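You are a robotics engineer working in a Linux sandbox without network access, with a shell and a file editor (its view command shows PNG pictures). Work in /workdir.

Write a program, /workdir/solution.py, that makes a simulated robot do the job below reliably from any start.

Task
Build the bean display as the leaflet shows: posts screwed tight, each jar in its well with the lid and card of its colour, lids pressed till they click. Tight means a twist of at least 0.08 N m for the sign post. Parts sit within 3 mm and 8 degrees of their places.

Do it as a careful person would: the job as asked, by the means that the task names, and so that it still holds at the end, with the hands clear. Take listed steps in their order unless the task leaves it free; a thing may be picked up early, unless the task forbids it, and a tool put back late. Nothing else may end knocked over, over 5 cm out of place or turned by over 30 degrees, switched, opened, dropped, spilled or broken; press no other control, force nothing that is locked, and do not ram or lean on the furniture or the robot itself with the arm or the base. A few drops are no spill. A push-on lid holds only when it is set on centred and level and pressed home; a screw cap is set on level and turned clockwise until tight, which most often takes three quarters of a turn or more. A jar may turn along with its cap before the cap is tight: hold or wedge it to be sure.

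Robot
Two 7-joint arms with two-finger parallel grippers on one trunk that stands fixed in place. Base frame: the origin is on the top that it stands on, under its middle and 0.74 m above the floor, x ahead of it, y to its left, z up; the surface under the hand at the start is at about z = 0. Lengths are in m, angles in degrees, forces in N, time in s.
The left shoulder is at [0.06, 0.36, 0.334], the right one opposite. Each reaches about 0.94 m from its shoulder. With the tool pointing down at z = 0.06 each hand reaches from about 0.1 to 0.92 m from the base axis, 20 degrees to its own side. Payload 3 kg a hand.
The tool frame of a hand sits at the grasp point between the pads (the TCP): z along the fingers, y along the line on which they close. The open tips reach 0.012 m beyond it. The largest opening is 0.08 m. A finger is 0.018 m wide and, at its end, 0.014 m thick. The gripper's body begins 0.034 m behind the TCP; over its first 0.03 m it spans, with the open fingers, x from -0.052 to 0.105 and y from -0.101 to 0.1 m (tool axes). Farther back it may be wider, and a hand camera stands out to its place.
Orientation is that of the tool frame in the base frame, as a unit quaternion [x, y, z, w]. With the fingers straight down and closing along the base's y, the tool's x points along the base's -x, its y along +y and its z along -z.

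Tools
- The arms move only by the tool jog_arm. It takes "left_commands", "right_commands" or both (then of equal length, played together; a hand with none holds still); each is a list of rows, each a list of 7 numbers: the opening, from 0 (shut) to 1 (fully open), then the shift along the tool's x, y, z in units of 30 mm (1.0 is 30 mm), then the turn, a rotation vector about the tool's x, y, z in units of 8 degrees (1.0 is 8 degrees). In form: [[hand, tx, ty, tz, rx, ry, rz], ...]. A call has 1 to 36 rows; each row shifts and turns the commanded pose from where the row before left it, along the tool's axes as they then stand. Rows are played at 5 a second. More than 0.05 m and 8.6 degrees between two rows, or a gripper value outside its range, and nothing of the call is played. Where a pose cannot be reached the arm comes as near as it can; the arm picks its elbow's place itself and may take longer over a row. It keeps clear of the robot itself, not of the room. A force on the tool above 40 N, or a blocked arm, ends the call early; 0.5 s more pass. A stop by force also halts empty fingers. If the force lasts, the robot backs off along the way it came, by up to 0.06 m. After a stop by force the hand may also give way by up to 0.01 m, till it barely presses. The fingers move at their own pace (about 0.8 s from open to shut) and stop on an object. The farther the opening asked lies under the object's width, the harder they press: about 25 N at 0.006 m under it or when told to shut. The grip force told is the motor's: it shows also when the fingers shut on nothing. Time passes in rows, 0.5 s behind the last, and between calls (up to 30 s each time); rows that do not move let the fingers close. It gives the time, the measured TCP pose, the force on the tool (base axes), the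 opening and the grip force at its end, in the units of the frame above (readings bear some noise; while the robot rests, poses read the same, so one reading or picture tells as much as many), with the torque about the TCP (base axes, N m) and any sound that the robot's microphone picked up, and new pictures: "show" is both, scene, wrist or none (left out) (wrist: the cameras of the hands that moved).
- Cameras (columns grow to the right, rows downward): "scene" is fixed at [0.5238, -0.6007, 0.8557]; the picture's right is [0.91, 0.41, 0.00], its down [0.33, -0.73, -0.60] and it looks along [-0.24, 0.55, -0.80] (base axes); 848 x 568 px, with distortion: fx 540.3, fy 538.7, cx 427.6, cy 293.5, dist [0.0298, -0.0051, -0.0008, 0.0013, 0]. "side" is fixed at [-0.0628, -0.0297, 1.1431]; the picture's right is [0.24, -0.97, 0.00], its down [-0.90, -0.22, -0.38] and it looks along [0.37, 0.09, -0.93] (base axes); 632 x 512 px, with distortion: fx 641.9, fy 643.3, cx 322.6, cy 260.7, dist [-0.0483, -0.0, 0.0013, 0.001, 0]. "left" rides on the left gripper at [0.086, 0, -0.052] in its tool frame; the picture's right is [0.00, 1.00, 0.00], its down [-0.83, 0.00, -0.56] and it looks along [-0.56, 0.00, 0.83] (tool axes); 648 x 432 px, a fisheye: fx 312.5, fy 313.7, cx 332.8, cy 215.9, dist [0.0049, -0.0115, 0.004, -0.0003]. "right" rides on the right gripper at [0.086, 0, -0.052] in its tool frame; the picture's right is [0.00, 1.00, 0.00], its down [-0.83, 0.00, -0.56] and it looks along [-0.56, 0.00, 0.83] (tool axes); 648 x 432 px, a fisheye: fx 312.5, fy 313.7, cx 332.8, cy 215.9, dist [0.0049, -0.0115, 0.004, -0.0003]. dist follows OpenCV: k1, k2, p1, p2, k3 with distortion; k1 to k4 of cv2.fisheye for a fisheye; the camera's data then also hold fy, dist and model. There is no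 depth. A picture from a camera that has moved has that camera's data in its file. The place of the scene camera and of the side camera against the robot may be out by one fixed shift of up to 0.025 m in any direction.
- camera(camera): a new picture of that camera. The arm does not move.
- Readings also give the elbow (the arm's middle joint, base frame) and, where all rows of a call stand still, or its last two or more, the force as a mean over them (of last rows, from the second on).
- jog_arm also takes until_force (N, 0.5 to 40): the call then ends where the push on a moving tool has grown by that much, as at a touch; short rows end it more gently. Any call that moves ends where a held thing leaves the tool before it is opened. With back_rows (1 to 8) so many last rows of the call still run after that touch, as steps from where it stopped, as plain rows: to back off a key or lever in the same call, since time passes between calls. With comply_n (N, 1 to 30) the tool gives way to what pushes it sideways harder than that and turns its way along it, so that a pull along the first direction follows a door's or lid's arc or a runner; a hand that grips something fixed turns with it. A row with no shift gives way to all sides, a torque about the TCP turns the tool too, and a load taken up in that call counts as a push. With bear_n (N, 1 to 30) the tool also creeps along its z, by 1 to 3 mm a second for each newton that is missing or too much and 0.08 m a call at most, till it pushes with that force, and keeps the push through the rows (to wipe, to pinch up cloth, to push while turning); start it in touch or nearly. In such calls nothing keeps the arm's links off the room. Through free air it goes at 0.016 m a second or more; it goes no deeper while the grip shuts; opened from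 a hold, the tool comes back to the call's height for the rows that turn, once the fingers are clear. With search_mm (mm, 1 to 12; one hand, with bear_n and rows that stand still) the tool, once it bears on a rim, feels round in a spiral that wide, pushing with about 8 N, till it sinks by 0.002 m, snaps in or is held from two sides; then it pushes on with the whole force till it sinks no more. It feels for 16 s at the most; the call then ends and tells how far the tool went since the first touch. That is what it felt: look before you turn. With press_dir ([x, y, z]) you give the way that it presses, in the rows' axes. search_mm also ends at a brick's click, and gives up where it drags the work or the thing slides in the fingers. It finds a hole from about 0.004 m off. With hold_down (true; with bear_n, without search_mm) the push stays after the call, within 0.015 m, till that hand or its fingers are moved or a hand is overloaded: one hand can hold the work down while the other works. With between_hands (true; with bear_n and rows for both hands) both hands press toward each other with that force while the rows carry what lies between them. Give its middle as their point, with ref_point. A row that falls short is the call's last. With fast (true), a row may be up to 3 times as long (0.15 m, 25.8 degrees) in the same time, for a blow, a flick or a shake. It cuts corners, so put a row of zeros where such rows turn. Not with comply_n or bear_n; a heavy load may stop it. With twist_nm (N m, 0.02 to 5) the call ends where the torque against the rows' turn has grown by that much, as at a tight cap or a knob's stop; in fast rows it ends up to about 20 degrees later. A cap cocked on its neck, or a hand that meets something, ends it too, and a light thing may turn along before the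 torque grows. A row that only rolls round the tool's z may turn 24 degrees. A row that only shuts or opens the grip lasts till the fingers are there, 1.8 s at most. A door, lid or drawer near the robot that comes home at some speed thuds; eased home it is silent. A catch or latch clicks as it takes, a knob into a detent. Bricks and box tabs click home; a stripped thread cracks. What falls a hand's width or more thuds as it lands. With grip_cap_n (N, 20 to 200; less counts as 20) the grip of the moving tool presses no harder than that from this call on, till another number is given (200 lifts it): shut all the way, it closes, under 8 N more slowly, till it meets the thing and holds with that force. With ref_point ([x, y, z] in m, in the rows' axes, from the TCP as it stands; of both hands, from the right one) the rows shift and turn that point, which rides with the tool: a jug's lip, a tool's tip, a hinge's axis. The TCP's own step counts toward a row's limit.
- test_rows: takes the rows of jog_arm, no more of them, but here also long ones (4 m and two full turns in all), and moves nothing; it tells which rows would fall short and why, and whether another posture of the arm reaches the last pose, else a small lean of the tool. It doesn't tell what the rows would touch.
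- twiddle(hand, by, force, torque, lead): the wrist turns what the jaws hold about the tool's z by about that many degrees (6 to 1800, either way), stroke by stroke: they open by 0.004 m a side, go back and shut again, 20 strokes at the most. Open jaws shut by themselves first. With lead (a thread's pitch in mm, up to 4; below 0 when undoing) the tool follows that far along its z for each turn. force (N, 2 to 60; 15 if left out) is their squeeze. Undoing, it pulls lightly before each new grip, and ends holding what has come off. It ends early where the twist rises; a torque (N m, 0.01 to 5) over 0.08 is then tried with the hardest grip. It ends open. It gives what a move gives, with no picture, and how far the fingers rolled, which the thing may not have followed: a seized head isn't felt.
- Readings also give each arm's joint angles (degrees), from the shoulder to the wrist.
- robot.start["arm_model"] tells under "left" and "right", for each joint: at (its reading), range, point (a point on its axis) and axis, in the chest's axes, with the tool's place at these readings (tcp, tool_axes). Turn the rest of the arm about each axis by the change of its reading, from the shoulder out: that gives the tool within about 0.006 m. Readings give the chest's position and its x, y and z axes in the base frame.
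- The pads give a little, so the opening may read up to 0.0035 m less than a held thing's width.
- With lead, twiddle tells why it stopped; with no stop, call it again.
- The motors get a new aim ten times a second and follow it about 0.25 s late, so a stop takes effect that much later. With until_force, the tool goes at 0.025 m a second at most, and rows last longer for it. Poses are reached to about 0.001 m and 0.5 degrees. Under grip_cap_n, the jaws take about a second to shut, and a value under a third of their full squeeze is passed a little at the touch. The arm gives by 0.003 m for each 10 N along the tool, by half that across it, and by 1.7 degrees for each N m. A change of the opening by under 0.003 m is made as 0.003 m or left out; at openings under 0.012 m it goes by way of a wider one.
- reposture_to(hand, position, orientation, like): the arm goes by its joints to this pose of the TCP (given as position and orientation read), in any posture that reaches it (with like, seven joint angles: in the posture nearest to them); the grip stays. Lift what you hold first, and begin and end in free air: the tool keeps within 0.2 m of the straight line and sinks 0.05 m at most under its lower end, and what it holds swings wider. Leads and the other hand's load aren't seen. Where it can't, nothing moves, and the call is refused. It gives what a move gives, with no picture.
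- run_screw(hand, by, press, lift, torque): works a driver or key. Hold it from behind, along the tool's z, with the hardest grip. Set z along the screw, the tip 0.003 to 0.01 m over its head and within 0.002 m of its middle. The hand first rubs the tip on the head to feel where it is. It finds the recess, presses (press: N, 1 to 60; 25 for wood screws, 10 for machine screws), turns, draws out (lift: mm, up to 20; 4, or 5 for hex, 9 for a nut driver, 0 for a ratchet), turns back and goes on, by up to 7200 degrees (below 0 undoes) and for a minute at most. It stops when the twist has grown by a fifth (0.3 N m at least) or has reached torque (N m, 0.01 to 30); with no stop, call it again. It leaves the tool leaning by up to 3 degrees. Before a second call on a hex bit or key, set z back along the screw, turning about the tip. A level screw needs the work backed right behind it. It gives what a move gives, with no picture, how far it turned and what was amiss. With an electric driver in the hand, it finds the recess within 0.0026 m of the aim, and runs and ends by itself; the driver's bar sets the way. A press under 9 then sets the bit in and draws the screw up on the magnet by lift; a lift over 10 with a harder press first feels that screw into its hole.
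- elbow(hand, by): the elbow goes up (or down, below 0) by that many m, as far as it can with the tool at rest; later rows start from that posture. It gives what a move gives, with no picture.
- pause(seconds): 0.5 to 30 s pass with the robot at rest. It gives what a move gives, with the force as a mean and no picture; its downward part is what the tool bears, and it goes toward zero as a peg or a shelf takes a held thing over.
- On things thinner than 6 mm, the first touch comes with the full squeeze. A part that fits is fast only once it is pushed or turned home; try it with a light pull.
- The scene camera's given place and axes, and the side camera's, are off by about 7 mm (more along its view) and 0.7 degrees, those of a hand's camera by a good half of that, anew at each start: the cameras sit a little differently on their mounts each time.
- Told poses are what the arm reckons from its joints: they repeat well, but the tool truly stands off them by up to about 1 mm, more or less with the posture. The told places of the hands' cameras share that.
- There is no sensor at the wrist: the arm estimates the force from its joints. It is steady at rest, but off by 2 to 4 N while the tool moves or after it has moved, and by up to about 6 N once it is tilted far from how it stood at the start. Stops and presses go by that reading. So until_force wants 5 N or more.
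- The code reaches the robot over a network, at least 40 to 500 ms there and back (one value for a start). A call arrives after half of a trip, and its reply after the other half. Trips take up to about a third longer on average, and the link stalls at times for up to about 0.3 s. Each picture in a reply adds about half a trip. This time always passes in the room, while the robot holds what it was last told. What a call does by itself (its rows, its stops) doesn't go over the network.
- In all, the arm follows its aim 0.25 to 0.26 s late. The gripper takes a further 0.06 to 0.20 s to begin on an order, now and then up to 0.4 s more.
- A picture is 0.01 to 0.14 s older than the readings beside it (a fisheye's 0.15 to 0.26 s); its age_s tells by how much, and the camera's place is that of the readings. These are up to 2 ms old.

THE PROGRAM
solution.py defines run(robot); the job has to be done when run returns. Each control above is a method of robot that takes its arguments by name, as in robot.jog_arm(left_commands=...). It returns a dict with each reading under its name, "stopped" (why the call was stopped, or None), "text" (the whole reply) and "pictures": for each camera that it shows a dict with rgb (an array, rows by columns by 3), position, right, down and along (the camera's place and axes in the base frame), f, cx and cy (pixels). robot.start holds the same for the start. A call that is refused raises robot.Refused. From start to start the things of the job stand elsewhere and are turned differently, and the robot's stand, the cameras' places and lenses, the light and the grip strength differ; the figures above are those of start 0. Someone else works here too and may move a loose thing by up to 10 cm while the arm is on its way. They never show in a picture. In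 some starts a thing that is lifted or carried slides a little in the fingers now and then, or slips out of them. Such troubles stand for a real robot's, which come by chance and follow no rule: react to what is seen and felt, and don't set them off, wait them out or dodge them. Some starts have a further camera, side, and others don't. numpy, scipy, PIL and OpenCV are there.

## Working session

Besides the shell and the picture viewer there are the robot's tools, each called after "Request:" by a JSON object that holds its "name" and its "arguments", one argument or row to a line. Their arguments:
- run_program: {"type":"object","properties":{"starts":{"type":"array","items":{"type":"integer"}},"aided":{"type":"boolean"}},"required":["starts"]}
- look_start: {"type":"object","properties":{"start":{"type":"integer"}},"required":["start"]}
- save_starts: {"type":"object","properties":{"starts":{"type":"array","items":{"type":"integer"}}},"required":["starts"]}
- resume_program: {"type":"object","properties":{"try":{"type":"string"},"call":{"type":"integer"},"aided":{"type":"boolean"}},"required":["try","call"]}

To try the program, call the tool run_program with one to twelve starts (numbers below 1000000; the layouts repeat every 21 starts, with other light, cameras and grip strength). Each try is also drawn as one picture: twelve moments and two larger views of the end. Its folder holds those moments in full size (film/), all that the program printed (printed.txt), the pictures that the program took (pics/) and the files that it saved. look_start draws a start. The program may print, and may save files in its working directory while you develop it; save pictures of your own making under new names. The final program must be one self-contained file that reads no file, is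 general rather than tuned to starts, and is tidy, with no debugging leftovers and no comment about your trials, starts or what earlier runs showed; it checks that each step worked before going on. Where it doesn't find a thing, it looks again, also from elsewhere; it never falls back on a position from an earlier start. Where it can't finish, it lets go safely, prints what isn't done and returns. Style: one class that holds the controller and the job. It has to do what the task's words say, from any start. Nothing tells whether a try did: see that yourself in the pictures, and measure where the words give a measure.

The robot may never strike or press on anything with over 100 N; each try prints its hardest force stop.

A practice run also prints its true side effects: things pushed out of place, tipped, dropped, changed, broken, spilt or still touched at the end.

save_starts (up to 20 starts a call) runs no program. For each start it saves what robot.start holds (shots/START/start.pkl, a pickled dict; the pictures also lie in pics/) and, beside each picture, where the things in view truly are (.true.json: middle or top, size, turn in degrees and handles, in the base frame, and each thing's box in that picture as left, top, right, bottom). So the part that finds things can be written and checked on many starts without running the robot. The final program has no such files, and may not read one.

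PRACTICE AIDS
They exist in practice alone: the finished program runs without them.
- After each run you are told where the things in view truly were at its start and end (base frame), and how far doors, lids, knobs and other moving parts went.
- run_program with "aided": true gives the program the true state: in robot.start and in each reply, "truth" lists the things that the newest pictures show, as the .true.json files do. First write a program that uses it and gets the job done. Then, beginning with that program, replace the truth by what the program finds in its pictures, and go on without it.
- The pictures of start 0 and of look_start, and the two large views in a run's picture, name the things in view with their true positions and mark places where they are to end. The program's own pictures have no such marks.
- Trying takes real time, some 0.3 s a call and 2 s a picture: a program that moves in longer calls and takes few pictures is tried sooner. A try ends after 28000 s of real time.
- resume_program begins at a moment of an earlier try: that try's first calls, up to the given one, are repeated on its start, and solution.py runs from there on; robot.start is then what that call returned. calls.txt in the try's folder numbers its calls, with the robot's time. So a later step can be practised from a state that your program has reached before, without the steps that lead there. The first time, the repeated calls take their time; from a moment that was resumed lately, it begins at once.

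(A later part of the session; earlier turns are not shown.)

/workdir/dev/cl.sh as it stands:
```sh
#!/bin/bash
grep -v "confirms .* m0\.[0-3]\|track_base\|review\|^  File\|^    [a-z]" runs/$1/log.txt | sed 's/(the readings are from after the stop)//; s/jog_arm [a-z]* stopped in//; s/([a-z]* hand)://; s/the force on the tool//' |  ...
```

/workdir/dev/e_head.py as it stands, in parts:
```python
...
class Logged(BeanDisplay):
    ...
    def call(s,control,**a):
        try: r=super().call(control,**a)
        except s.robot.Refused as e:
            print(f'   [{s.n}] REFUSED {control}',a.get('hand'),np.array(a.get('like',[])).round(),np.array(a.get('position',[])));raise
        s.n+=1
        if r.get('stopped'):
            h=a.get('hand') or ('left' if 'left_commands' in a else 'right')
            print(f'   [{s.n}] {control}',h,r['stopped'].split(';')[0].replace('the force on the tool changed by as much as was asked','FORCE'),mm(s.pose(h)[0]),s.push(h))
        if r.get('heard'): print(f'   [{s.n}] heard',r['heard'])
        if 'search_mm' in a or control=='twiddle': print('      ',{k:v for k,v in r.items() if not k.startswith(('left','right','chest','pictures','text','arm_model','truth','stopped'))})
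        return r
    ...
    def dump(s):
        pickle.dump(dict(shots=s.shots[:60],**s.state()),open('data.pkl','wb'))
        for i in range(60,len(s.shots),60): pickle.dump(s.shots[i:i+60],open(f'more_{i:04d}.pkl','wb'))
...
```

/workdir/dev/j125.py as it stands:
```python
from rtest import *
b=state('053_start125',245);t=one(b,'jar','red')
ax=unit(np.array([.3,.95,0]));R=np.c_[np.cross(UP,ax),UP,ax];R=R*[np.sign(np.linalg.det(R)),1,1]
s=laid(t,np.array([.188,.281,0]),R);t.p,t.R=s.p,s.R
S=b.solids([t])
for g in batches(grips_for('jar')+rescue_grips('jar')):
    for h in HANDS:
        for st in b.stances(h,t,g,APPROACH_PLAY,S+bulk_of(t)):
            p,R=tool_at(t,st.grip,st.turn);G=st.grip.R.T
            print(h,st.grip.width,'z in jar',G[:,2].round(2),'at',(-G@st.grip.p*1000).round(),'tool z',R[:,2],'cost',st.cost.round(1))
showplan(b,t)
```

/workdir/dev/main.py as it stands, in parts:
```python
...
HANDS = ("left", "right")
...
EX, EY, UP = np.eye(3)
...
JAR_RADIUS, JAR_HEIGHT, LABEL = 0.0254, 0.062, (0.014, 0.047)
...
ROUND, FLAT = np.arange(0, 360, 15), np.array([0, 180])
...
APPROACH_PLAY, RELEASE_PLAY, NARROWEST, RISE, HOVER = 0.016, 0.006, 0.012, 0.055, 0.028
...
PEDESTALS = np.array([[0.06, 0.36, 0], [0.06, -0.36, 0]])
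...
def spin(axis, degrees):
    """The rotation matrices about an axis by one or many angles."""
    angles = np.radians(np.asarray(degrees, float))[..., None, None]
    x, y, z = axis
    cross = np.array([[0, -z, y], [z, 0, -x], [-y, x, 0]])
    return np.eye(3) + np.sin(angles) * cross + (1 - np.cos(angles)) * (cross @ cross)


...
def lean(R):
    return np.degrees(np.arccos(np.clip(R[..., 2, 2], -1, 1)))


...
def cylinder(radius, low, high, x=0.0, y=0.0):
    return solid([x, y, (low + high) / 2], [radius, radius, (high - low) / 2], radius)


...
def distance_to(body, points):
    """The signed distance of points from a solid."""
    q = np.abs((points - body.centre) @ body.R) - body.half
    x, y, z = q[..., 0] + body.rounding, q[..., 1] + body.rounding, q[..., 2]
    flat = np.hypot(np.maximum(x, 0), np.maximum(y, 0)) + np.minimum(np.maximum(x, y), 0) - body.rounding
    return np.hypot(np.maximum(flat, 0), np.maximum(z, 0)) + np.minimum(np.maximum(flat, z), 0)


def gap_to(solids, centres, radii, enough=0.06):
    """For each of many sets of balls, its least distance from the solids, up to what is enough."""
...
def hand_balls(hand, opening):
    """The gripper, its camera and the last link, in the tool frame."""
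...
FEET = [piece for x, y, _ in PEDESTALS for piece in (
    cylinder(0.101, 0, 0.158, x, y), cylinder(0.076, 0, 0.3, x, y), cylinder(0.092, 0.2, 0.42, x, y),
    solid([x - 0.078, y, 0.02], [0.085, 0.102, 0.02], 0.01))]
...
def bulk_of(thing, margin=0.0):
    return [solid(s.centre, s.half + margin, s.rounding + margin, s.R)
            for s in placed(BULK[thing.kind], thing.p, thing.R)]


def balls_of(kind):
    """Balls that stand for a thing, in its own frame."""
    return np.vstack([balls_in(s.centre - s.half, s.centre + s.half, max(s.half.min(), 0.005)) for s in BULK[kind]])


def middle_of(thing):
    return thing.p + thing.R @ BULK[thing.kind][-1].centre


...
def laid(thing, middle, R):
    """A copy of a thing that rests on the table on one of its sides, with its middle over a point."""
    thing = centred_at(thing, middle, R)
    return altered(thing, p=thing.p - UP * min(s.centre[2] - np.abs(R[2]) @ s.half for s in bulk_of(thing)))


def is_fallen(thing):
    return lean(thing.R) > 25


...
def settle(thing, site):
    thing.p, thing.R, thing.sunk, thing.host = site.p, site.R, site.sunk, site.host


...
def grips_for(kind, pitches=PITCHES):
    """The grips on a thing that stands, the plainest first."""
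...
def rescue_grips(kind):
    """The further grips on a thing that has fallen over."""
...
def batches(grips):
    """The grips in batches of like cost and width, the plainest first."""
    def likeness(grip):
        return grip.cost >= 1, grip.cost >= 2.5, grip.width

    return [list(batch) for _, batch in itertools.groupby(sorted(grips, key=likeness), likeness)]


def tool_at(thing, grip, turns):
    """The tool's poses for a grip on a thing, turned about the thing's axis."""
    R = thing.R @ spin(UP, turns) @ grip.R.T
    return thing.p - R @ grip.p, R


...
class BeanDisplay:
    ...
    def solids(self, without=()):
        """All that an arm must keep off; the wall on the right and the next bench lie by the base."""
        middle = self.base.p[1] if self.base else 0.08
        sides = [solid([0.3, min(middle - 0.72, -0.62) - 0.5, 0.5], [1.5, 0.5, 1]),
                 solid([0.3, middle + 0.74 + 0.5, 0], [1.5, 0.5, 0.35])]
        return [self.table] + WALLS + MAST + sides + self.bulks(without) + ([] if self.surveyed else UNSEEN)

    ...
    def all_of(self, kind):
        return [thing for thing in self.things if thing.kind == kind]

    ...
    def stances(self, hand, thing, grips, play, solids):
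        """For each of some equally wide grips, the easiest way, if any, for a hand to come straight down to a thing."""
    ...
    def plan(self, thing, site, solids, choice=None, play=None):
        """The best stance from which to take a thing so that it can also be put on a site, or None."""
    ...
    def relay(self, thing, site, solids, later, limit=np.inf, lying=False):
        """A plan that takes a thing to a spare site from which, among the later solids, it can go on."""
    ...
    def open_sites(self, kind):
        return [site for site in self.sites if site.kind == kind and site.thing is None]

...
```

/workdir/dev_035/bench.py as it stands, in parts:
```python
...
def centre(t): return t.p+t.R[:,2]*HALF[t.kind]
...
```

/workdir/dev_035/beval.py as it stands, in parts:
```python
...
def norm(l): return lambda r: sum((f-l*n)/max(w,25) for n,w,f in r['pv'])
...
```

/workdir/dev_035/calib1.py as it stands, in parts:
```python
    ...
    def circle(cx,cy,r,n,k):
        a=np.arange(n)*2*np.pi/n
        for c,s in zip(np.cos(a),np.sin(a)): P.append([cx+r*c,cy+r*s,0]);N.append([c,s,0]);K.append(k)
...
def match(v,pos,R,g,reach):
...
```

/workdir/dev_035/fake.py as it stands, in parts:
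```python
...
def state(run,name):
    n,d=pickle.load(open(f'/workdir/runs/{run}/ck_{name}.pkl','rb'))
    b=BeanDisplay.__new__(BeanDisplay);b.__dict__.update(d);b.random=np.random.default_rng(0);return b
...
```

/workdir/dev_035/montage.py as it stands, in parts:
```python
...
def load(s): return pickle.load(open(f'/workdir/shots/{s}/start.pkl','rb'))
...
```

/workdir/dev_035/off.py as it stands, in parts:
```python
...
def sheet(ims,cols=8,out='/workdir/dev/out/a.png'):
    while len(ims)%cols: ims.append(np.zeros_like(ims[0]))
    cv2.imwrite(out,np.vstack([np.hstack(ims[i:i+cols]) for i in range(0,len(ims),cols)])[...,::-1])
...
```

```bash
cd /workdir/dev; cat >> j125.py <<'E'
print([ (u.kind,(u.p*1000).round()) for u in b.things if np.linalg.norm(u.p-t.p)<.25])
for g in rescue_grips('jar'):
    if g.width==JAR_HEIGHT:
        p,R=tool_at(t,g,ROUND);balls=hand_balls('right',g.width+APPROACH_PLAY)
        out=[]
        for i in np.flatnonzero(R[:,2,2]<-.3):
            c=balls[:,:3]@R[i].T+p[i]
            gaps=[min(gap_to([body],(c+s*.069*UP)[None],balls[:,3],.05)[0] for s in (0,.15,.4,.7,1)) for body in S+FEET+bulk_of(t)]
            out.append((round(min(gaps)*1000),int(np.argmin(gaps))))
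        print((-g.R.T@g.p*1000).round(),out)
print(len(S),[(i,(s.centre*1000).round()) for i,s in enumerate(S+FEET) if np.linalg.norm(s.centre-t.p)<.3])
E
python3 j125.py; cat p3_motion.py | sed -n 1,140p
```

```text
  NO PLAN 6s
[('base', array([254.,  30.,  -0.])), ('post', array([299., 194.,  28.])), ('finial', array([405., 183.,   0.])), ('jar', array([179., 251.,  25.])), ('jar', array([259.,  72.,  14.])), ('holder', array([367., 307.,   0.]))]
[ 0.  0. 31.] [(-103, 32), (-72, 32), (-71, 32), (-68, 32), (-58, 32), (-40, 32), (-16, 32), (1, 10), (-17, 10)]
[ 0.  0. 31.] [(-103, 32), (-72, 32), (-71, 32), (-68, 32), (-58, 32), (-40, 32), (-16, 32), (1, 10), (-17, 10)]
[-0. -0. 31.] [(-103, 32), (-72, 32), (-71, 32), (-68, 32), (-58, 32), (-40, 32), (-16, 32), (1, 10), (-17, 10)]
[ 0.  0. 31.] [(-103, 32), (-72, 32), (-71, 32), (-68, 32), (-58, 32), (-40, 32), (-16, 32), (1, 10), (-17, 10)]
[-0. -0. 31.] [(-103, 32), (-72, 32), (-71, 32), (-68, 32), (-58, 32), (-40, 32), (-16, 32), (1, 10), (-17, 10)]
[ 0. -0. 31.] [(-77, 32), (-71, 32), (-69, 32), (-60, 32), (-44, 32), (-21, 32), (5, 32), (-14, 10), (-25, 10), (-107, 32)]
[ 0. -0. 31.] [(-109, 32), (-96, 32), (-70, 32), (-71, 32), (-66, 32), (-55, 32), (-36, 32), (-10, 32), (-3, 10), (-20, 10)]
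[ 0. -0. 31.] [(-71, 32), (-70, 32), (-64, 32), (-50, 32), (-29, 32), (-4, 32), (-8, 10), (-23, 10), (-109, 32), (-87, 32)]
[14.  0. 31.] [(-96, 32), (-75, 32), (-75, 32), (-70, 32), (-58, 32), (-36, 32), (-9, 32), (-7, 10), (-26, 10)]
[14. -0. 31.] [(-99, 32), (-76, 32), (-76, 32), (-72, 32), (-61, 32), (-36, 32), (-12, 32), (-4, 10), (-25, 10)]
[14.  0. 31.] [(-93, 32), (-73, 32), (-73, 32), (-68, 32), (-55, 32), (-34, 32), (-6, 32), (-10, 10), (-27, 10)]
[14.  0. 31.] [(-103, 32), (-76, 32), (-77, 32), (-74, 32), (-63, 32), (-38, 32), (-16, 32), (-1, 10), (-23, 10)]
[14. -0. 31.] [(-90, 32), (-71, 32), (-71, 32), (-65, 32), (-52, 32), (-31, 32), (-4, 32), (-11, 10), (-27, 10)]
[14. -0. 31.] [(-79, 33), (-78, 32), (-76, 32), (-68, 32), (-45, 32), (-23, 32), (5, 32), (-17, 10), (-28, 10), (-109, 32)]
[14. -0. 31.] [(-109, 32), (-82, 32), (-70, 32), (-68, 32), (-61, 32), (-46, 32), (-24, 32), (3, 32), (-16, 10), (-28, 10)]
[14.  0. 31.] [(-78, 32), (-77, 32), (-72, 32), (-53, 32), (-33, 32), (-7, 32), (-8, 10), (-25, 10), (-109, 32), (-91, 32)]
32 [(9, array([254.,  30.,  14.])), (10, array([299., 194.,  70.])), (11, array([299., 194., 152.])), (15, array([405., 183.,  13.])), (16, array([358.,  30.,  22.])), (17, array([259.,  72.,  45.])), (18, array([258., -12.,  45.])), (30, array([367., 307.,   9.])), (32, array([ 60., 360.,  79.])), (33, array([ 60., 360., 150.])), (35, array([-18., 360.,  20.]))]


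class BeanDisplay:
    """The controller and the job."""

    def __init__(self, robot):
        self.robot = robot
        self.readings = dict(robot.start)
        self.arms = {hand: arm_from(robot.start, hand) for hand in HANDS}
        self.opening = {hand: FULL_OPENING for hand in HANDS}
        self.aim = {hand: self.pose(hand) for hand in HANDS}
        self.mount = {hand: np.zeros(6) for hand in HANDS}
        self.held = {hand: None for hand in HANDS}
        self.things = []
        self.sites = []
        self.berths = []
        self.balked = {hand: [] for hand in HANDS}
        self.trail = {hand: [] for hand in HANDS}
        self.base = None
        self.table = table_from(-1.0)
        self.order = []
        self.stance = None
        self.watcher = None
        self.grey = {}
        self.heard = ""
        self.surveyed = False
        self.random = np.random.default_rng(0)

    # ------------------------------------------------------------------------------------ readings

    def call(self, control, **arguments):
        reply = getattr(self.robot, control)(**arguments)
        self.readings.update(reply)
        self.heard += str(reply.get("heard", ""))
        return reply

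    def pose(self, hand):
        return (np.array(self.readings[hand + "_position"]),
                Rotation.from_quat(self.readings[hand + "_orientation"]).as_matrix())

    def joints(self, hand):
        return np.array(self.readings[hand + "_joint angles"])

    def width(self, hand):
        return self.readings[hand + "_width"]

    def push(self, hand):
        return np.array(self.readings[hand + "_contact_force"])

    # --------------------------------------------------------------------------------- short moves

    def jog(self, hand, rows, **options):
        """Plays rows of (shift in m, turn in degrees) and keeps track of the commanded pose."""
        p, R = self.aim[hand]
        commands = []
        for shift, turn in rows:
            commands.append([float(v) for v in (self.opening[hand] / FULL_OPENING,
                                                *np.divide(shift, 0.03), *np.divide(turn, 8))])
            p, R = p + R @ shift, R @ turn_matrix(turn)
        reply = self.call("jog_arm", **{hand + "_commands": commands}, **options)
        real_p, real_R = self.pose(hand)
        astray = np.linalg.norm(real_p - p) > 0.004 or np.linalg.norm(turn_vector(real_R @ R.T)) > 2
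        self.aim[hand] = (real_p, real_R) if reply["stopped"] or astray or "bear_n" in options else (p, R)
        return reply

    def stand(self, hand, rows=1, **options):
        return self.jog(hand, [(np.zeros(3), np.zeros(3))] * rows, **options)

    def move(self, hand, p, R=None, step=0.02, **options):
        """Moves the tool in a straight line, by at most step a row."""
        p0, R0 = self.aim[hand]
        turn = np.zeros(3) if R is None else turn_vector(R0.T @ R)
        count = int(np.clip(np.ceil(max(np.linalg.norm(p - p0) / step, np.linalg.norm(turn) / 6)), 1, 34))
        rows = [((R0 @ turn_matrix(turn * i / count)).T @ (p - p0) / count, turn / count) for i in range(count)]
        return self.jog(hand, rows, **options)

    def set_opening(self, hand, opening, **options):
        self.opening[hand] = float(np.clip(opening, 0, FULL_OPENING))
        return self.stand(hand, **options)

    # ---------------------------------------------------------------------------------- clearances

    def in_hands(self):
        """The things that the hands hold, brought up to where they now are."""
        for hand, thing in self.held.items():
            if thing is not None:
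                p, R = self.pose(hand)
                thing.p, thing.R = p + R @ thing.grip.p, R @ thing.grip.R
        return [thing for thing in self.held.values() if thing is not None]

    def bulks(self, without=(), within=None):
        """The solids of all that stands about, less the given things and those right at a point."""
        gone = [*without, *self.held.values()]
        return [piece for thing in self.things if not any(thing is other for other in gone)
                for piece in bulk_of(thing) if within is None or distance_to(piece, within) > 0.01]

    def solids(self, without=()):
        """All that an arm must keep off; the wall on the right and the next bench lie by the base."""
        middle = self.base.p[1] if self.base else 0.08
        sides = [solid([0.3, min(middle - 0.72, -0.62) - 0.5, 0.5], [1.5, 0.5, 1]),
                 solid([0.3, middle + 0.74 + 0.5, 0], [1.5, 0.5, 0.35])]
        return [self.table] + WALLS + MAST + sides + self.bulks(without) + ([] if self.surveyed else UNSEEN)

    def load_balls(self, hand):
        """The hand and what it holds, with room for that to slide down, in the tool frame."""
        thing = self.held[hand]
        if thing is None:
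            return hand_balls(hand, self.opening[hand])
        balls = balls_of(thing.kind)
        balls = np.vstack([balls, balls[balls[:, 2] < balls[:, 2].min() + 0.001] - [0, 0, 0.012, 0]])
        balls[:, :3] = balls[:, :3] @ thing.grip.R.T + thing.grip.p
        return np.vstack([hand_balls(hand, self.width(hand)), balls])

    def hand_gap(self, balls, p, R, solids):
        return gap_to(solids + FEET, balls[:, :3] @ np.swapaxes(R, 1, 2) + p[:, None], balls[:, 3])

    def arm_gap(self, hand, q, solids, other=True):
        """How clear the links are of the room, and they and the hand of the robot, less a margin.

        The other arm counts as it stands, not at all, or in the given postures.
        """
        arm = self.arms[hand]
        p, R = tool_pose(arm, q)
        coarse = hand_balls(hand, FULL_OPENING)
        coarse = np.vstack([coarse[coarse[:, 3] > 0.012], [[0, y, -0.005, 0.02] for y in (-0.045, 0, 0.045)]])
        centres = np.concatenate([link_balls(arm, q), coarse[:, :3] @ np.swapaxes(R, 1, 2) + p[:, None]], 1)
        radii = np.r_[arm.balls[:, 3], coarse[:, 3]]
        link = np.r_[arm.link, np.full(len(coarse), 6)]
        upper, lower, stout = link <= 1, link >= 5, (link >= 4) & (radii > 0.04)
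        gaps = [gap_to(solids, centres[:, link < 6], radii[link < 6]),
                gap_to(FEET, centres[:, stout], radii[stout]),
                gap_between(centres[:, lower], radii[lower], centres[:, upper], radii[upper])]
        if other is not False:
            mate = self.mate(hand)
            mate_arm, postures = self.arms[mate], np.atleast_2d(self.joints(mate) if other is True else other)
            load = self.load_balls(mate)
            load = load[(load[:, 3] > 0.0085) | (np.arange(len(load)) % 12 == 0)]
            for links, mate_p, mate_R in zip(link_balls(mate_arm, postures), *tool_pose(mate_arm, postures)):
                gaps.append(gap_between(centres, radii, np.vstack([links, load[:, :3] @ mate_R.T + mate_p]),
                                        np.r_[mate_arm.balls[:, 3], load[:, 3]]) - 0.01)
```

```bash
cd /workdir/dev; cat > dropstat.py <<'E'
from fake import *
import re
def carried(run):
    for l in open(f'/workdir/runs/{run}/log.txt'):
        m=re.match(r'.*-- ckpt (\d+) == (\w+ )?(\w+) \[\s*([-\d.]+)\s+([-\d.]+)\s+[-\d.]+\s*\] -> \[\s*([-\d.]+)\s+([-\d.]+)',l)
        if m: yield int(m[1]),m[3],np.array([float(m[4]),float(m[5]),0])/1e3,np.array([float(m[6]),float(m[7]),0])/1e3
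def sample(run,ck,kind,a,z,rng):
    b=state(run,ck);t=min(b.all_of(kind),key=lambda t:np.linalg.norm((t.p-a)[:2]));balls=balls_of(kind)
    for _ in range(100):
        m=a+(z-a)*rng.uniform(0,.7)*(rng.random()<.5)+np.r_[rng.normal(0,.045,2),0]
        tilt=rng.choice([0,180]) if kind=='lid' else 90 if kind!='jar' else rng.choice([0,90,90])
        s=laid(t,m,spin(UP,rng.uniform(0,360))@spin(EY,tilt))
        hard=[cylinder(.075,0,.15,x,y) for x,y,_ in PEDESTALS]+FEET[3::4]
        if m[0]>-.07 and gap_to(b.solids([t])[1:]+hard,(s.p+balls[:,:3]@s.R.T)[None],balls[:,3])[0]>.001:
            settle(t,s);t.parked=False;return b,t
def planfor(b,t):
    S=b.solids([t])
    for site in [s for s in b.open_sites(t.kind) if s.colour==t.colour]:
        pl=b.plan(t,site,S) or b.relay(t,site,S,S,lying=is_fallen(t))
        if pl: return pl
RUNS=[f'050_start{i}' for i in range(112,122)]+[f'053_start{i}' for i in range(122,132)]
if __name__=='__main__':
    half=int(sys.argv[1]);bad=[];n={}
    for run in RUNS[half::2]:
        for ck,kind,a,z in carried(run):
            if kind in('jar','post','finial','lid'):
                rng=np.random.default_rng(ck+int(run[-3:])*1000);r=sample(run,ck,kind,a,z,rng)
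                if not r or not r[0].open_sites(kind): continue
                b,t=r;ok=bool(planfor(b,t));n.setdefault((kind,round(lean(t.R))),[]).append(ok)
                if not ok: bad.append((run,ck,kind,a,z));print(run,ck,kind,round(lean(t.R)),(middle_of(t)*1000).round(),flush=True)
    print({k:(sum(v),len(v)) for k,v in n.items()});pickle.dump(bad,open(f'out/bad{half}.pkl','wb'))
E
(python3 dropstat.py 0 > out/ds0.txt 2>&1 &) ; timeout 570 python3 dropstat.py 1 > out/ds1.txt 2>&1; cat out/ds0.txt out/ds1.txt
```

```text
050_start112 596 finial 90 [100. 251.  10.]
050_start114 72 post 90 [333. 145.   9.]
050_start114 382 lid 180 [ 424. -162.    8.]
050_start116 54 finial 90 [320. -83.  10.]
050_start116 280 lid 180 [445.   2.   8.]
050_start116 348 lid 180 [396.  66.   8.]
050_start116 649 finial 90 [342.  45.  10.]
050_start118 52 post 90 [379. 172.   9.]
050_start118 280 lid 0 [ 158. -276.    8.]
050_start120 255 lid 180 [158. -53.   8.]
053_start122 235 lid 180 [ 139. -278.    8.]
053_start122 270 lid 180 [ 473. -163.    8.]
053_start122 300 lid 180 [492. 202.   8.]
053_start124 288 lid 180 [ 443. -117.    8.]
053_start124 546 finial 90 [158. 218.  10.]
053_start126 53 post 90 [334. 322.   9.]
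053_start126 350 lid 180 [427. 203.   8.]
053_start126 557 finial 90 [112. 230.  10.]
053_start128 273 lid 180 [ 170. -319.    8.]
053_start128 338 lid 180 [428. -62.   8.]
053_start128 525 finial 90 [ 385. -195.   10.]
053_start130 126 jar 90 [135. 285.  25.]
053_start130 340 lid 180 [ 460. -177.    8.]
{('post', 90): (17, 20), ('jar', 90): (25, 26), ('jar', 0): (17, 17), ('lid', 180): (12, 24), ('lid', 0): (15, 16), ('finial', 90): (15, 21)}
050_start113 180 jar 90 [86. 44. 25.]
050_start113 266 lid 180 [ 238. -307.    8.]
050_start113 301 lid 180 [ 444. -198.    8.]
050_start113 334 lid 180 [397.  56.   8.]
050_start113 557 finial 90 [355. -74.  10.]
050_start115 66 post 90 [399. 194.   9.]
050_start117 331 lid 180 [ 113. -206.    8.]
050_start117 365 lid 180 [ 476. -285.    8.]
050_start119 335 lid 180 [ 421. -200.    8.]
050_start119 616 finial 90 [ 490. -111.   10.]
050_start121 68 post 90 [454. -22.   9.]
050_start121 335 lid 180 [ 433. -298.    8.]
053_start123 260 lid 180 [ 468. -205.    8.]
053_start123 571 finial 90 [390. -20.  10.]
053_start125 54 post 90 [446. 195.   9.]
053_start127 58 lid 180 [ 277. -363.    8.]
053_start127 120 post 90 [460. -24.   9.]
053_start127 340 lid 180 [ 418. -251.    8.]
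053_start127 618 finial 90 [157.  -9.  10.]
053_start129 117 post 90 [305.  95.   9.]
053_start129 411 lid 180 [ 384. -164.    8.]
053_start129 622 finial 90 [ 72. -72.  10.]
053_start131 527 lid 180 [ 143. -191.    8.]
053_start131 589 lid 180 [426. -45.   8.]
{('post', 90): (16, 21), ('jar', 90): (37, 38), ('lid', 180): (9, 22), ('finial', 90): (15, 20), ('lid', 0): (15, 15), ('jar', 0): (13, 13)}
```

```bash
cd /workdir/dev; cat > badshow.py <<'E'
from dropstat import *
def bads():
    for run,ck,kind,a,z in pickle.load(open('out/bad0.pkl','rb'))+pickle.load(open('out/bad1.pkl','rb')):
        b,t=sample(run,ck,kind,a,z,np.random.default_rng(ck+int(run[-3:])*1000));yield f'{run[-3:]}/{ck}',b,t
def topview(b,t,tag,px=260,span=.2,more=[]):
    im=np.full((px,px,3),235,np.uint8);c=middle_of(t)
    g=np.mgrid[span:-span:px*1j,span:-span:px*1j].reshape(2,-1).T+c[:2]
    for z,col in((.008,200),(.024,160),(.04,120),(.1,70)):
        P=np.c_[g,np.full(len(g),z)]
        for body in b.solids([t])[1:]+FEET:
            if distance_to(body,c)<.3: im[(distance_to(body,P)<=0).reshape(px,px)]=col
    for u,col in [(u,(0,160,0)) for u in more]+[(t,(255,0,0))]:
      for body in bulk_of(u): im[(distance_to(body,np.c_[g,np.full(len(g),body.centre[2])])<=0).reshape(px,px)]=col
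    q=(px/2-(t.p-c)[1::-1]/span*px/2).astype(int);cv2.circle(im,tuple(q.tolist()),2,(0,0,255),-1)
    cv2.putText(im,tag,(3,14),0,.45,(0,0,200),1);return im
if __name__=='__main__':
    ims=[]
    for name,b,t in bads():
        if t.kind=='lid' and lean(t.R)>90: continue
        S=b.solids([t])
        n=sum(len(b.stances(h,t,g,APPROACH_PLAY,S+bulk_of(t))) for g in batches(grips_for(t.kind)+rescue_grips(t.kind)) for h in HANDS)
        n2=sum(len(b.stances(h,t,g,.006,S+bulk_of(t))) for g in batches(grips_for(t.kind)+rescue_grips(t.kind)) for h in HANDS)
        ims.append(topview(b,t,f'{name} {t.kind} {n} {n2}'))
    sheet(ims,6)
E
timeout 560 python3 badshow.py
```

```text
(no output)
```

View /workdir/dev/out/a.png

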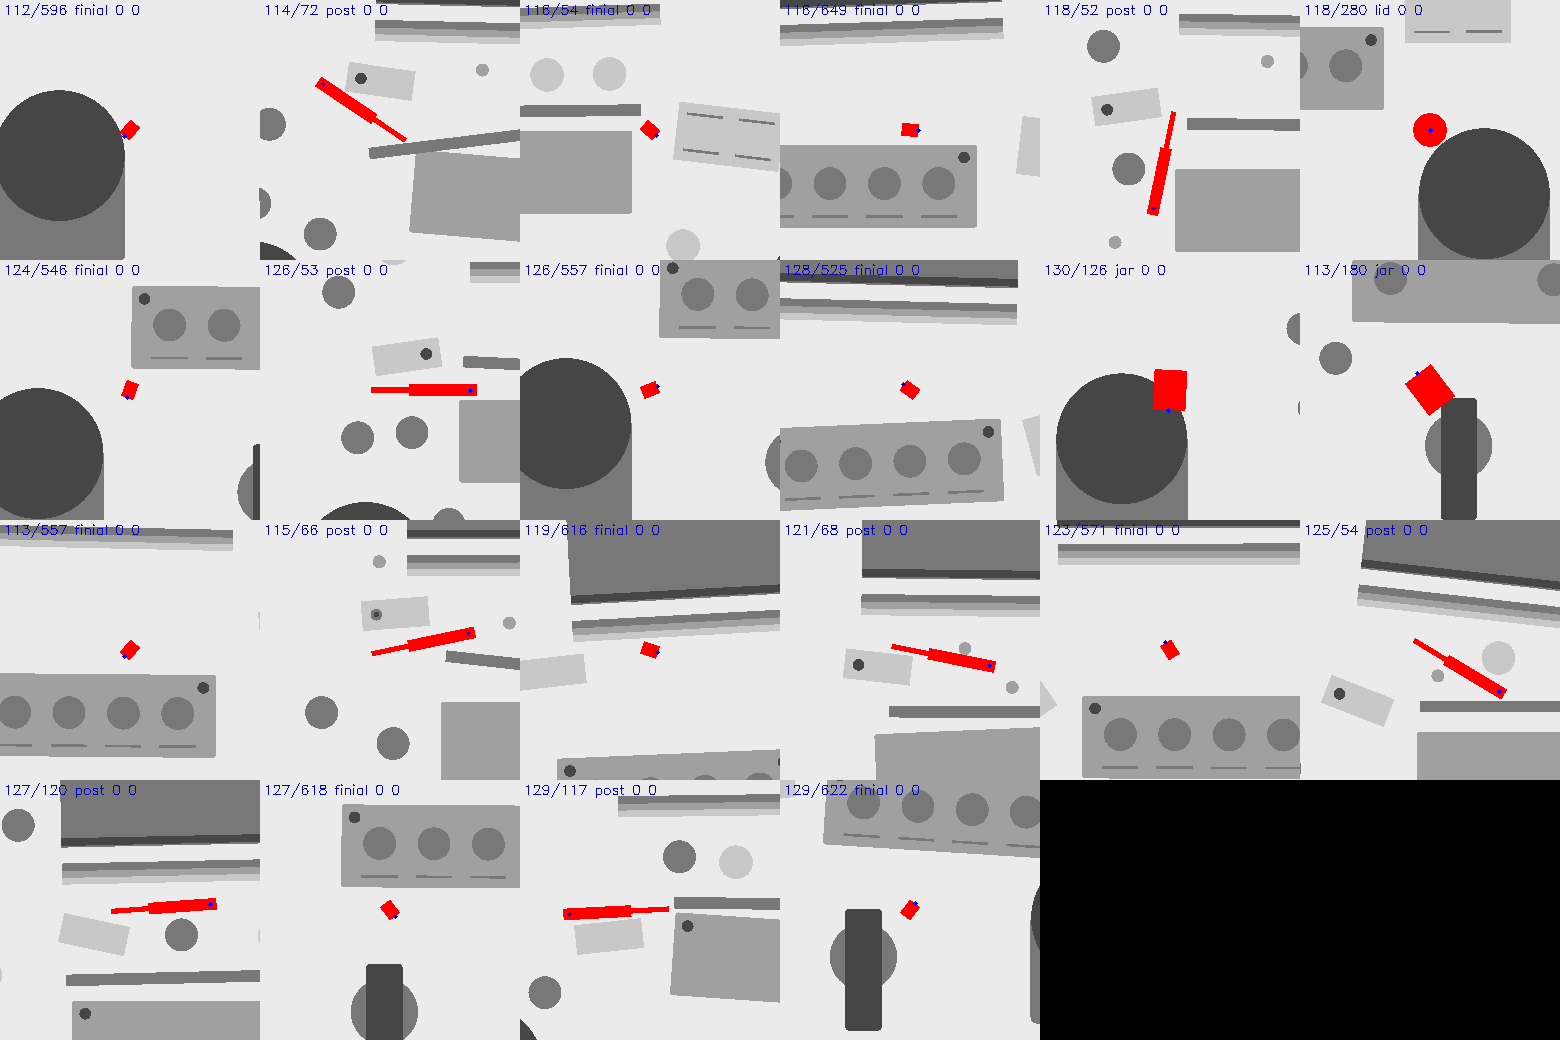

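```bash
cd /workdir; grep -v "^  File\|^    [a-z]\|review\|{'clock" runs/053_start131/log.txt | sed 's/(the readings are from after the stop)//; s/jog_arm [a-z]* stopped in//; s/([a-z]* hand)://; s/the force on the tool//' | cut -c1-130 | awk '/== .*jar/{f=1} f' | head -130
```

```text
-- ckpt 130 == yellow jar [267.  244.3   0. ] -> [ 260.3 -271.2   14. ] left pitch 15 grip [-0. -0. 43.] cost 4.0 t=435 cpu=63
      #35 confirms yellow jar m1.00 c1.00 d[0.3 0.3 0. ] r[0. 0. 0.]
      #37 track_base base m0.73 c0.14 d[-1.2  0.7  0. ] r[0.   0.   0.07]
      #37 take_aim v2 m0.96 c1.72 d[-0.9  0.3 -0.8] r0.4 lean0.4
   [155] lower True off [ 0.1 -0.3 -0.6] F [-0.2 -0.7  4. ] w 0.0508
      #39 track_base base m0.58 c0.10 d[-0.5  0.5  0. ] r[ 0.    0.   -0.09]
      #39 seen_in v2 m0.90 c1.33 d[-0.2 -0.3 -0.1] r0.1 lean0.3
      #41 finish v2 m0.97 c1.75 d[ 0.2 -0.5 -1.1] r0.3 lean0.3
-- ckpt 161 == red jar [114.  106.3   0. ] -> [258.3 -18.3  14. ] right pitch 0 grip [ 0.  0. 43.] cost 1.9 t=498 cpu=70
      #42 confirms red jar m1.00 c1.00 d[-0.9  1.2  0. ] r[0. 0. 0.]
   [177]  row 11  the held thing left the tool [113.9 107.4 111.9] [ 0.6  0.9 -0.3]
   STOW
   RELOCATE red jar
      #44 confirms red jar m0.00 c2.00 d[0. 0. 0.] r[0. 0. 0.]
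      #44 confirms red jar m0.00 c1.00 d[0. 0. 0.] r[0. 0. 0.]
      #44 confirms red jar m0.00 c1.00 d[0. 0. 0.] r[0. 0. 0.]
      #44 confirms red jar m0.00 c1.00 d[0. 0. 0.] r[0. 0. 0.]
      #45 confirms red jar m0.00 c2.00 d[0. 0. 0.] r[0. 0. 0.]
      #45 confirms red jar m0.00 c1.41 d[0. 0. 0.] r[0. 0. 0.]
      #45 confirms red jar m0.00 c2.00 d[0. 0. 0.] r[0. 0. 0.]
      #45 confirms red jar m0.00 c2.00 d[0. 0. 0.] r[0. 0. 0.]
   FOUND [-49.7  -8.5  25.4] lean 90.0 0.0
   CARRY_OUT FAILED
-- ckpt 187 == red jar [64.2 98.5 25.4] -> [ 509.  -484.4   25.4] right pitch 0 grip [14. -0. 31.] cost 8.8 t=572 cpu=104
      #46 confirms red jar m0.97 c1.00 d[-0.5 -0.2  0. ] r[-0.   0.   0.2]
      #48 track_base base m0.00 c0.00 d[0. 0. 0.] r[0. 0. 0.]
      #48 take_aim v2 m0.94 c1.94 d[-1.   0.6 -0.2] r0.1 lean90.0
   [211]  row 13  FORCE [ 541.2 -474.7   36.3] [ 0.9  1.4 -0.4]
   [211] lower True off [0.2 0.2 0.1] F [ 0.9  1.4 -0.4] w 0.0619
      #50 track_base base m0.00 c0.00 d[0. 0. 0.] r[0. 0. 0.]
      #50 seen_in v2 m0.94 c1.94 d[ 0.1 -0.  -0.1] r0.0 lean90.0
-- ckpt 215 == red jar [ 509.  -484.4   25.4] -> [ 520.  -484.4    0. ] right pitch 78 grip [-0. -0. 49.] cost 5.1 t=647 cpu=123
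      #51 confirms red jar m0.04 c1.00 d[0.  0.2 0. ] r[0.   0.   0.06]
      #52 confirms red jar m0.42 c2.00 d[2.5 7.4 0. ] r[0.   0.   0.87]
   RELOCATE red jar
      #54 confirms red jar m0.98 c2.00 d[-0.3 10.7  0. ] r[0.   0.   1.23]
   FOUND [-0.3 10.7  0. ] lean 90.0 0.98
   CARRY_OUT FAILED
-- ckpt 236 == red jar [ 508.7 -473.6   25.4] -> [ 520.  -484.4    0. ] right pitch 78 grip [-0. -0. 49.] cost 7.3 t=696 cpu=132
      #55 confirms red jar m0.93 c1.00 d[-1.4  1.4  0. ] r[-0.   -0.   -0.75]
      #57 track_base base m0.83 c0.15 d[ 1.  -0.2  0. ] r[0.   0.   0.15]
      #57 take_aim v2 m1.00 c0.86 d[-0.1  0.9  0.9] r0.8 lean0.9
   [255] lower True off [ 0.6  0.8 -0.9] F [ 1.7 -1.8  0.3] w 0.05
      #59 track_base base m0.79 c0.49 d[ 1.3 -1.1  0. ] r[ 0.    0.   -0.01]
      #59 seen_in v2 m0.98 c0.86 d[-0.2 -0.1 -0.1] r0.0 lean0.2
-- ckpt 259 == green jar [238.3  91.5   0. ] -> [ 260.8 -103.6   14. ] right pitch 0 grip [ 0.  0. 43.] cost 1.8 t=747 cpu=138
      #60 confirms green jar m1.00 c1.00 d[-0.8  0.2  0. ] r[0. 0. 0.]
      #62 track_base base m1.00 c0.41 d[-1.4  1.   0. ] r[ 0.    0.   -0.04]
      #62 take_aim v2 m0.89 c1.86 d[ 0.   0.7 -0.5] r0.1 lean0.1
   [284]  row 13  FORCE [ 260.3 -102.3   56.8] [ 0.5 -0.1 -0.8]
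   [284] lower True off [ 0.7  0.5 -0.7] F [ 0.5 -0.1 -0.8] w 0.0508
      #64 seen_in v2 m0.85 c1.86 d[-0.1 -0.1  0.3] r0.1 lean0.2
      #66 finish v2 m0.92 c1.83 d[-0.3 -0.2 -0.7] r1.0 lean1.0
-- ckpt 290 == red jar [ 520.  -484.4    0. ] -> [259.  -17.4  14. ] right pitch 0 grip [ 0.  0. 43.] cost 1.9 t=811 cpu=145
      #67 confirms red jar m1.00 c1.00 d[0.3 0.8 0. ] r[0. 0. 0.]
      #69 take_aim v2 m0.92 c1.76 d[-0.7  0.8 -0.7] r0.0 lean0.1
   [312]  row 6  FORCE [259.  -18.8  67.4] [-0.8 -3.9 -1.6]
   [315] bear 8 {'search_mm': 3} sank -11.0 went [ -2.6  -7.1 -10.9] F [ 1.7  3.  -0.6]
   [315] lower True off [-2.7 -7.4 -1.3] F [ 1.7  3.  -0.6] w 0.05
      #71 track_base base m0.82 c0.15 d[-1.5 -0.   0. ] r[0.   0.   0.11]
      #71 seen_in v2 m0.84 c1.02 d[ 0.4 -0.4  0.7] r0.5 lean0.2
   NOT SEEN IN [-0.6 -7.9 -0.6]
      #73 take_aim v2 m0.92 c1.76 d[ 0.1  0.  -0.2] r0.5 lean0.4
   [323] SHORT right by [ 1.  -0.4  3. ] [ 0.71 -0.5  -0.15] at [257.2 -18.5  77.3] q [ 54.7   8.5   4.5 157.1  -3.4  13.7 -28. ] 
   [324]  row 3  FORCE [256.7 -17.6  77.2] [-0.1 -0.8 -2.1]
   [324] lower False off [ 0.5  0.5 19.9] F [-0.1 -0.8 -2.1] w 0.05
      #75 take_aim v2 m0.89 c1.76 d[-0.3  0.3  0.3] r0.0 lean0.1
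   [331]  row 7  FORCE [256.7 -18.3  77.4] [ 0.6 -1.1 -1. ]
   [332]  row 4  FORCE [256.7 -18.1  77.6] [ 0.8 -1.9  0. ]
   [332] lower False off [ 0.3  0.3 20.7] F [ 0.8 -1.9  0. ] w 0.05
      #77 take_aim v2 m0.88 c1.76 d[-0.2  0.1 -0.3] r0.2 lean0.5
   [340]  row 3  FORCE [256.4 -19.3  74.3] [ 0.4 -2.2 -0.8]
   [341]  row 12  it sank and bears again, or is held from two sides [255.3 -25.   56.2] [-0.1  0.  -1.1]
   [343] bear 8 {'search_mm': 3} sank -18.1 went [ -1.1  -5.7 -18.1] F [ 0.4  0.3 -1.6]
   [343] lower True off [-0.9 -6.5 -1.1] F [ 0.4  0.3 -1.6] w 0.05
      #79 seen_in v2 m0.87 c1.02 d[ 0.1 -0.5  0.2] r0.5 lean0.3
   NOT SEEN IN [-0.9 -6.9 -0.8]
   STOW
      #81 track_base base m0.00 c0.00 d[0. 0. 0.] r[0. 0. 0.]
      #81 take_aim v2 m0.96 c1.81 d[-0.6 -0.4 -0. ] r0.2 lean0.4
   [359]  row 13  FORCE [ 521.3 -483.8   42.2] [ 1.  -0.2 -0.5]
   [359] lower True off [ 0.7 -0.1 -0.8] F [ 1.  -0.2 -0.5] w 0.05
      #83 track_base base m0.00 c0.00 d[0. 0. 0.] r[0. 0. 0.]
      #83 seen_in v2 m0.98 c1.78 d[-0.   0.2  0.3] r0.1 lean0.0
   CARRY_OUT FAILED
-- ckpt 363 == red jar [ 520.3 -483.5    0. ] -> [255.6 -18.3  14. ] right pitch 0 grip [ 0.  0. 43.] cost 2.2 t=960 cpu=155
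      #84 confirms red jar m1.00 c1.00 d[ 0.7 -0.3  0. ] r[0. 0. 0.]
      #86 track_base base m0.38 c0.21 d[0.6 0.1 0. ] r[ 0.    0.   -0.05]
      #86 take_aim v2 m0.96 c1.72 d[ 0.3 -0.1 -0.1] r0.2 lean0.4
   [384]  row 5  FORCE [255.6 -17.4  70.8] [ 1.4  0.5 -0.6]
   [385]  row 12  it sank and bears again, or is held from two sides [255.5 -22.6  56.8] [-0.7 -1.  -1.1]
   [387] bear 8 {'search_mm': 3} sank -14.0 went [  0.   -5.2 -14. ] F [-0.8 -0.9 -1.2]
   [387] lower True off [ 0.4 -4.4 -0.3] F [-0.8 -0.9 -1.2] w 0.0508
      #88 track_base base m0.24 c0.17 d[0.3 0.  0. ] r[ 0.    0.   -0.05]
   NOT SEEN IN [ 0.4 -4.5 -0.3]
      #90 track_base base m0.37 c0.21 d[ 0.4 -0.   0. ] r[ 0.    0.   -0.02]
      #90 take_aim v2 m0.95 c1.72 d[-0.2 -0.1 -0. ] r0.2 lean0.2
   [396]  row 4  FORCE [255.5 -17.6  70.7] [-0.1  0.  -1.4]
   [399] bear 8 {'search_mm': 3} sank -0.2 went [-2.7  1.7 -0.2] F [-0.5 -0.6 -0.8]
   [399] lower False off [-2.6  2.1 13.4] F [-0.5 -0.6 -0.8] w 0.0508
      #92 track_base base m0.37 c0.21 d[0.1 0.  0. ] r[0.   0.   0.03]
      #92 take_aim v2 m0.95 c1.73 d[-0.  -0.  -0.1] r0.2 lean0.5
   [410]  row 5  FORCE [255.3 -17.9  70.2] [ 0.3  0.5 -0.9]
   [413] bear 8 {'search_mm': 3} sank 0.1 went [-3.8  3.6  0.1] F [ 1.5  0.1 -1.1]
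   [413] lower False off [-3.9  3.7 13. ] F [ 1.5  0.1 -1.1] w 0.0508
      #94 track_base base m0.37 c0.21 d[-0.3  0.   0. ] r[0.   0.   0.12]
      #94 take_aim v2 m0.96 c1.72 d[-0.2 -0.1  0.4] r0.4 lean0.4
   [424]  row 6  FORCE [255.6 -17.6  70.1] [-0.3  1.  -1.1]
   [427] bear 8 {'search_mm': 3} sank -0.3 went [-5.  -1.2 -0.4] F [ 1.7 -0.2 -1.2]
   [427] lower False off [-5.1 -1.  12.8] F [ 1.7 -0.2 -1.2] w 0.0508
   STOW
      #96 track_base base m0.00 c0.00 d[0. 0. 0.] r[0. 0. 0.]
      #96 take_aim v2 m0.96 c1.86 d[-0.2 -0.3  0.6] r0.4 lean0.3
   [442]  row 13  FORCE [ 522.2 -483.9   42. ] [ 1.9 -1.6  1. ]
   [442] lower True off [ 0.7  0.1 -0.3] F [ 1.9 -1.6  1. ] w 0.0508
      #98 track_base base m0.00 c0.00 d[0. 0. 0.] r[0. 0. 0.]
      #98 seen_in v2 m0.98 c1.86 d[ 0.1 -0.1 -0.3] r0.2 lean0.1
   CARRY_OUT FAILED
-- ckpt 446 == red jar [ 520.9 -483.8    0. ] -> [255.6 -18.3  14. ] right pitch 0 grip [ 0.  0. 43.] cost 2.4 t=1168 cpu=165
      #99 confirms red jar m1.00 c1.00 d[ 1.3 -0.1  0. ] r[0. 0. 0.]
      #101 track_base base m0.39 c0.23 d[-0.6 -0.   0. ] r[0.   0.   0.18]
      #101 take_aim v2 m0.97 c1.76 d[ 0.  -0.5 -1.5] r0.7 lean0.7
   [465]  row 5  FORCE [255.6 -17.2  70.7] [ 0.5  1.2 -0.3]
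   [468] bear 8 {'search_mm': 3} sank -0.2 went [-7.8  1.8  1.6] F [ 0.8 -0.1 -2.5]
   [468] lower False off [-7.7  1.8 14.2] F [ 0.8 -0.1 -2.5] w 0.0508
      #103 track_base base m0.58 c0.48 d[ 0.  -2.6  0. ] r[0.   0.   0.12]
      #103 take_aim v2 m0.98 c1.72 d[ 0.4  0.4 -0.1] r0.5 lean0.6
   [491]  row 6  FORCE [253.7 -20.6  70.5] [ 0.   0.9 -1.3]
   [492]  row 12  it sank and bears again, or is held from two sides [253.8 -23.4  56.1] [ 0.9 -0.1 -0.1]
   [494] bear 8 {'search_mm': 3} sank -14.4 went [  0.   -2.8 -14.4] F [ 1.1  0.2 -1.1]
```

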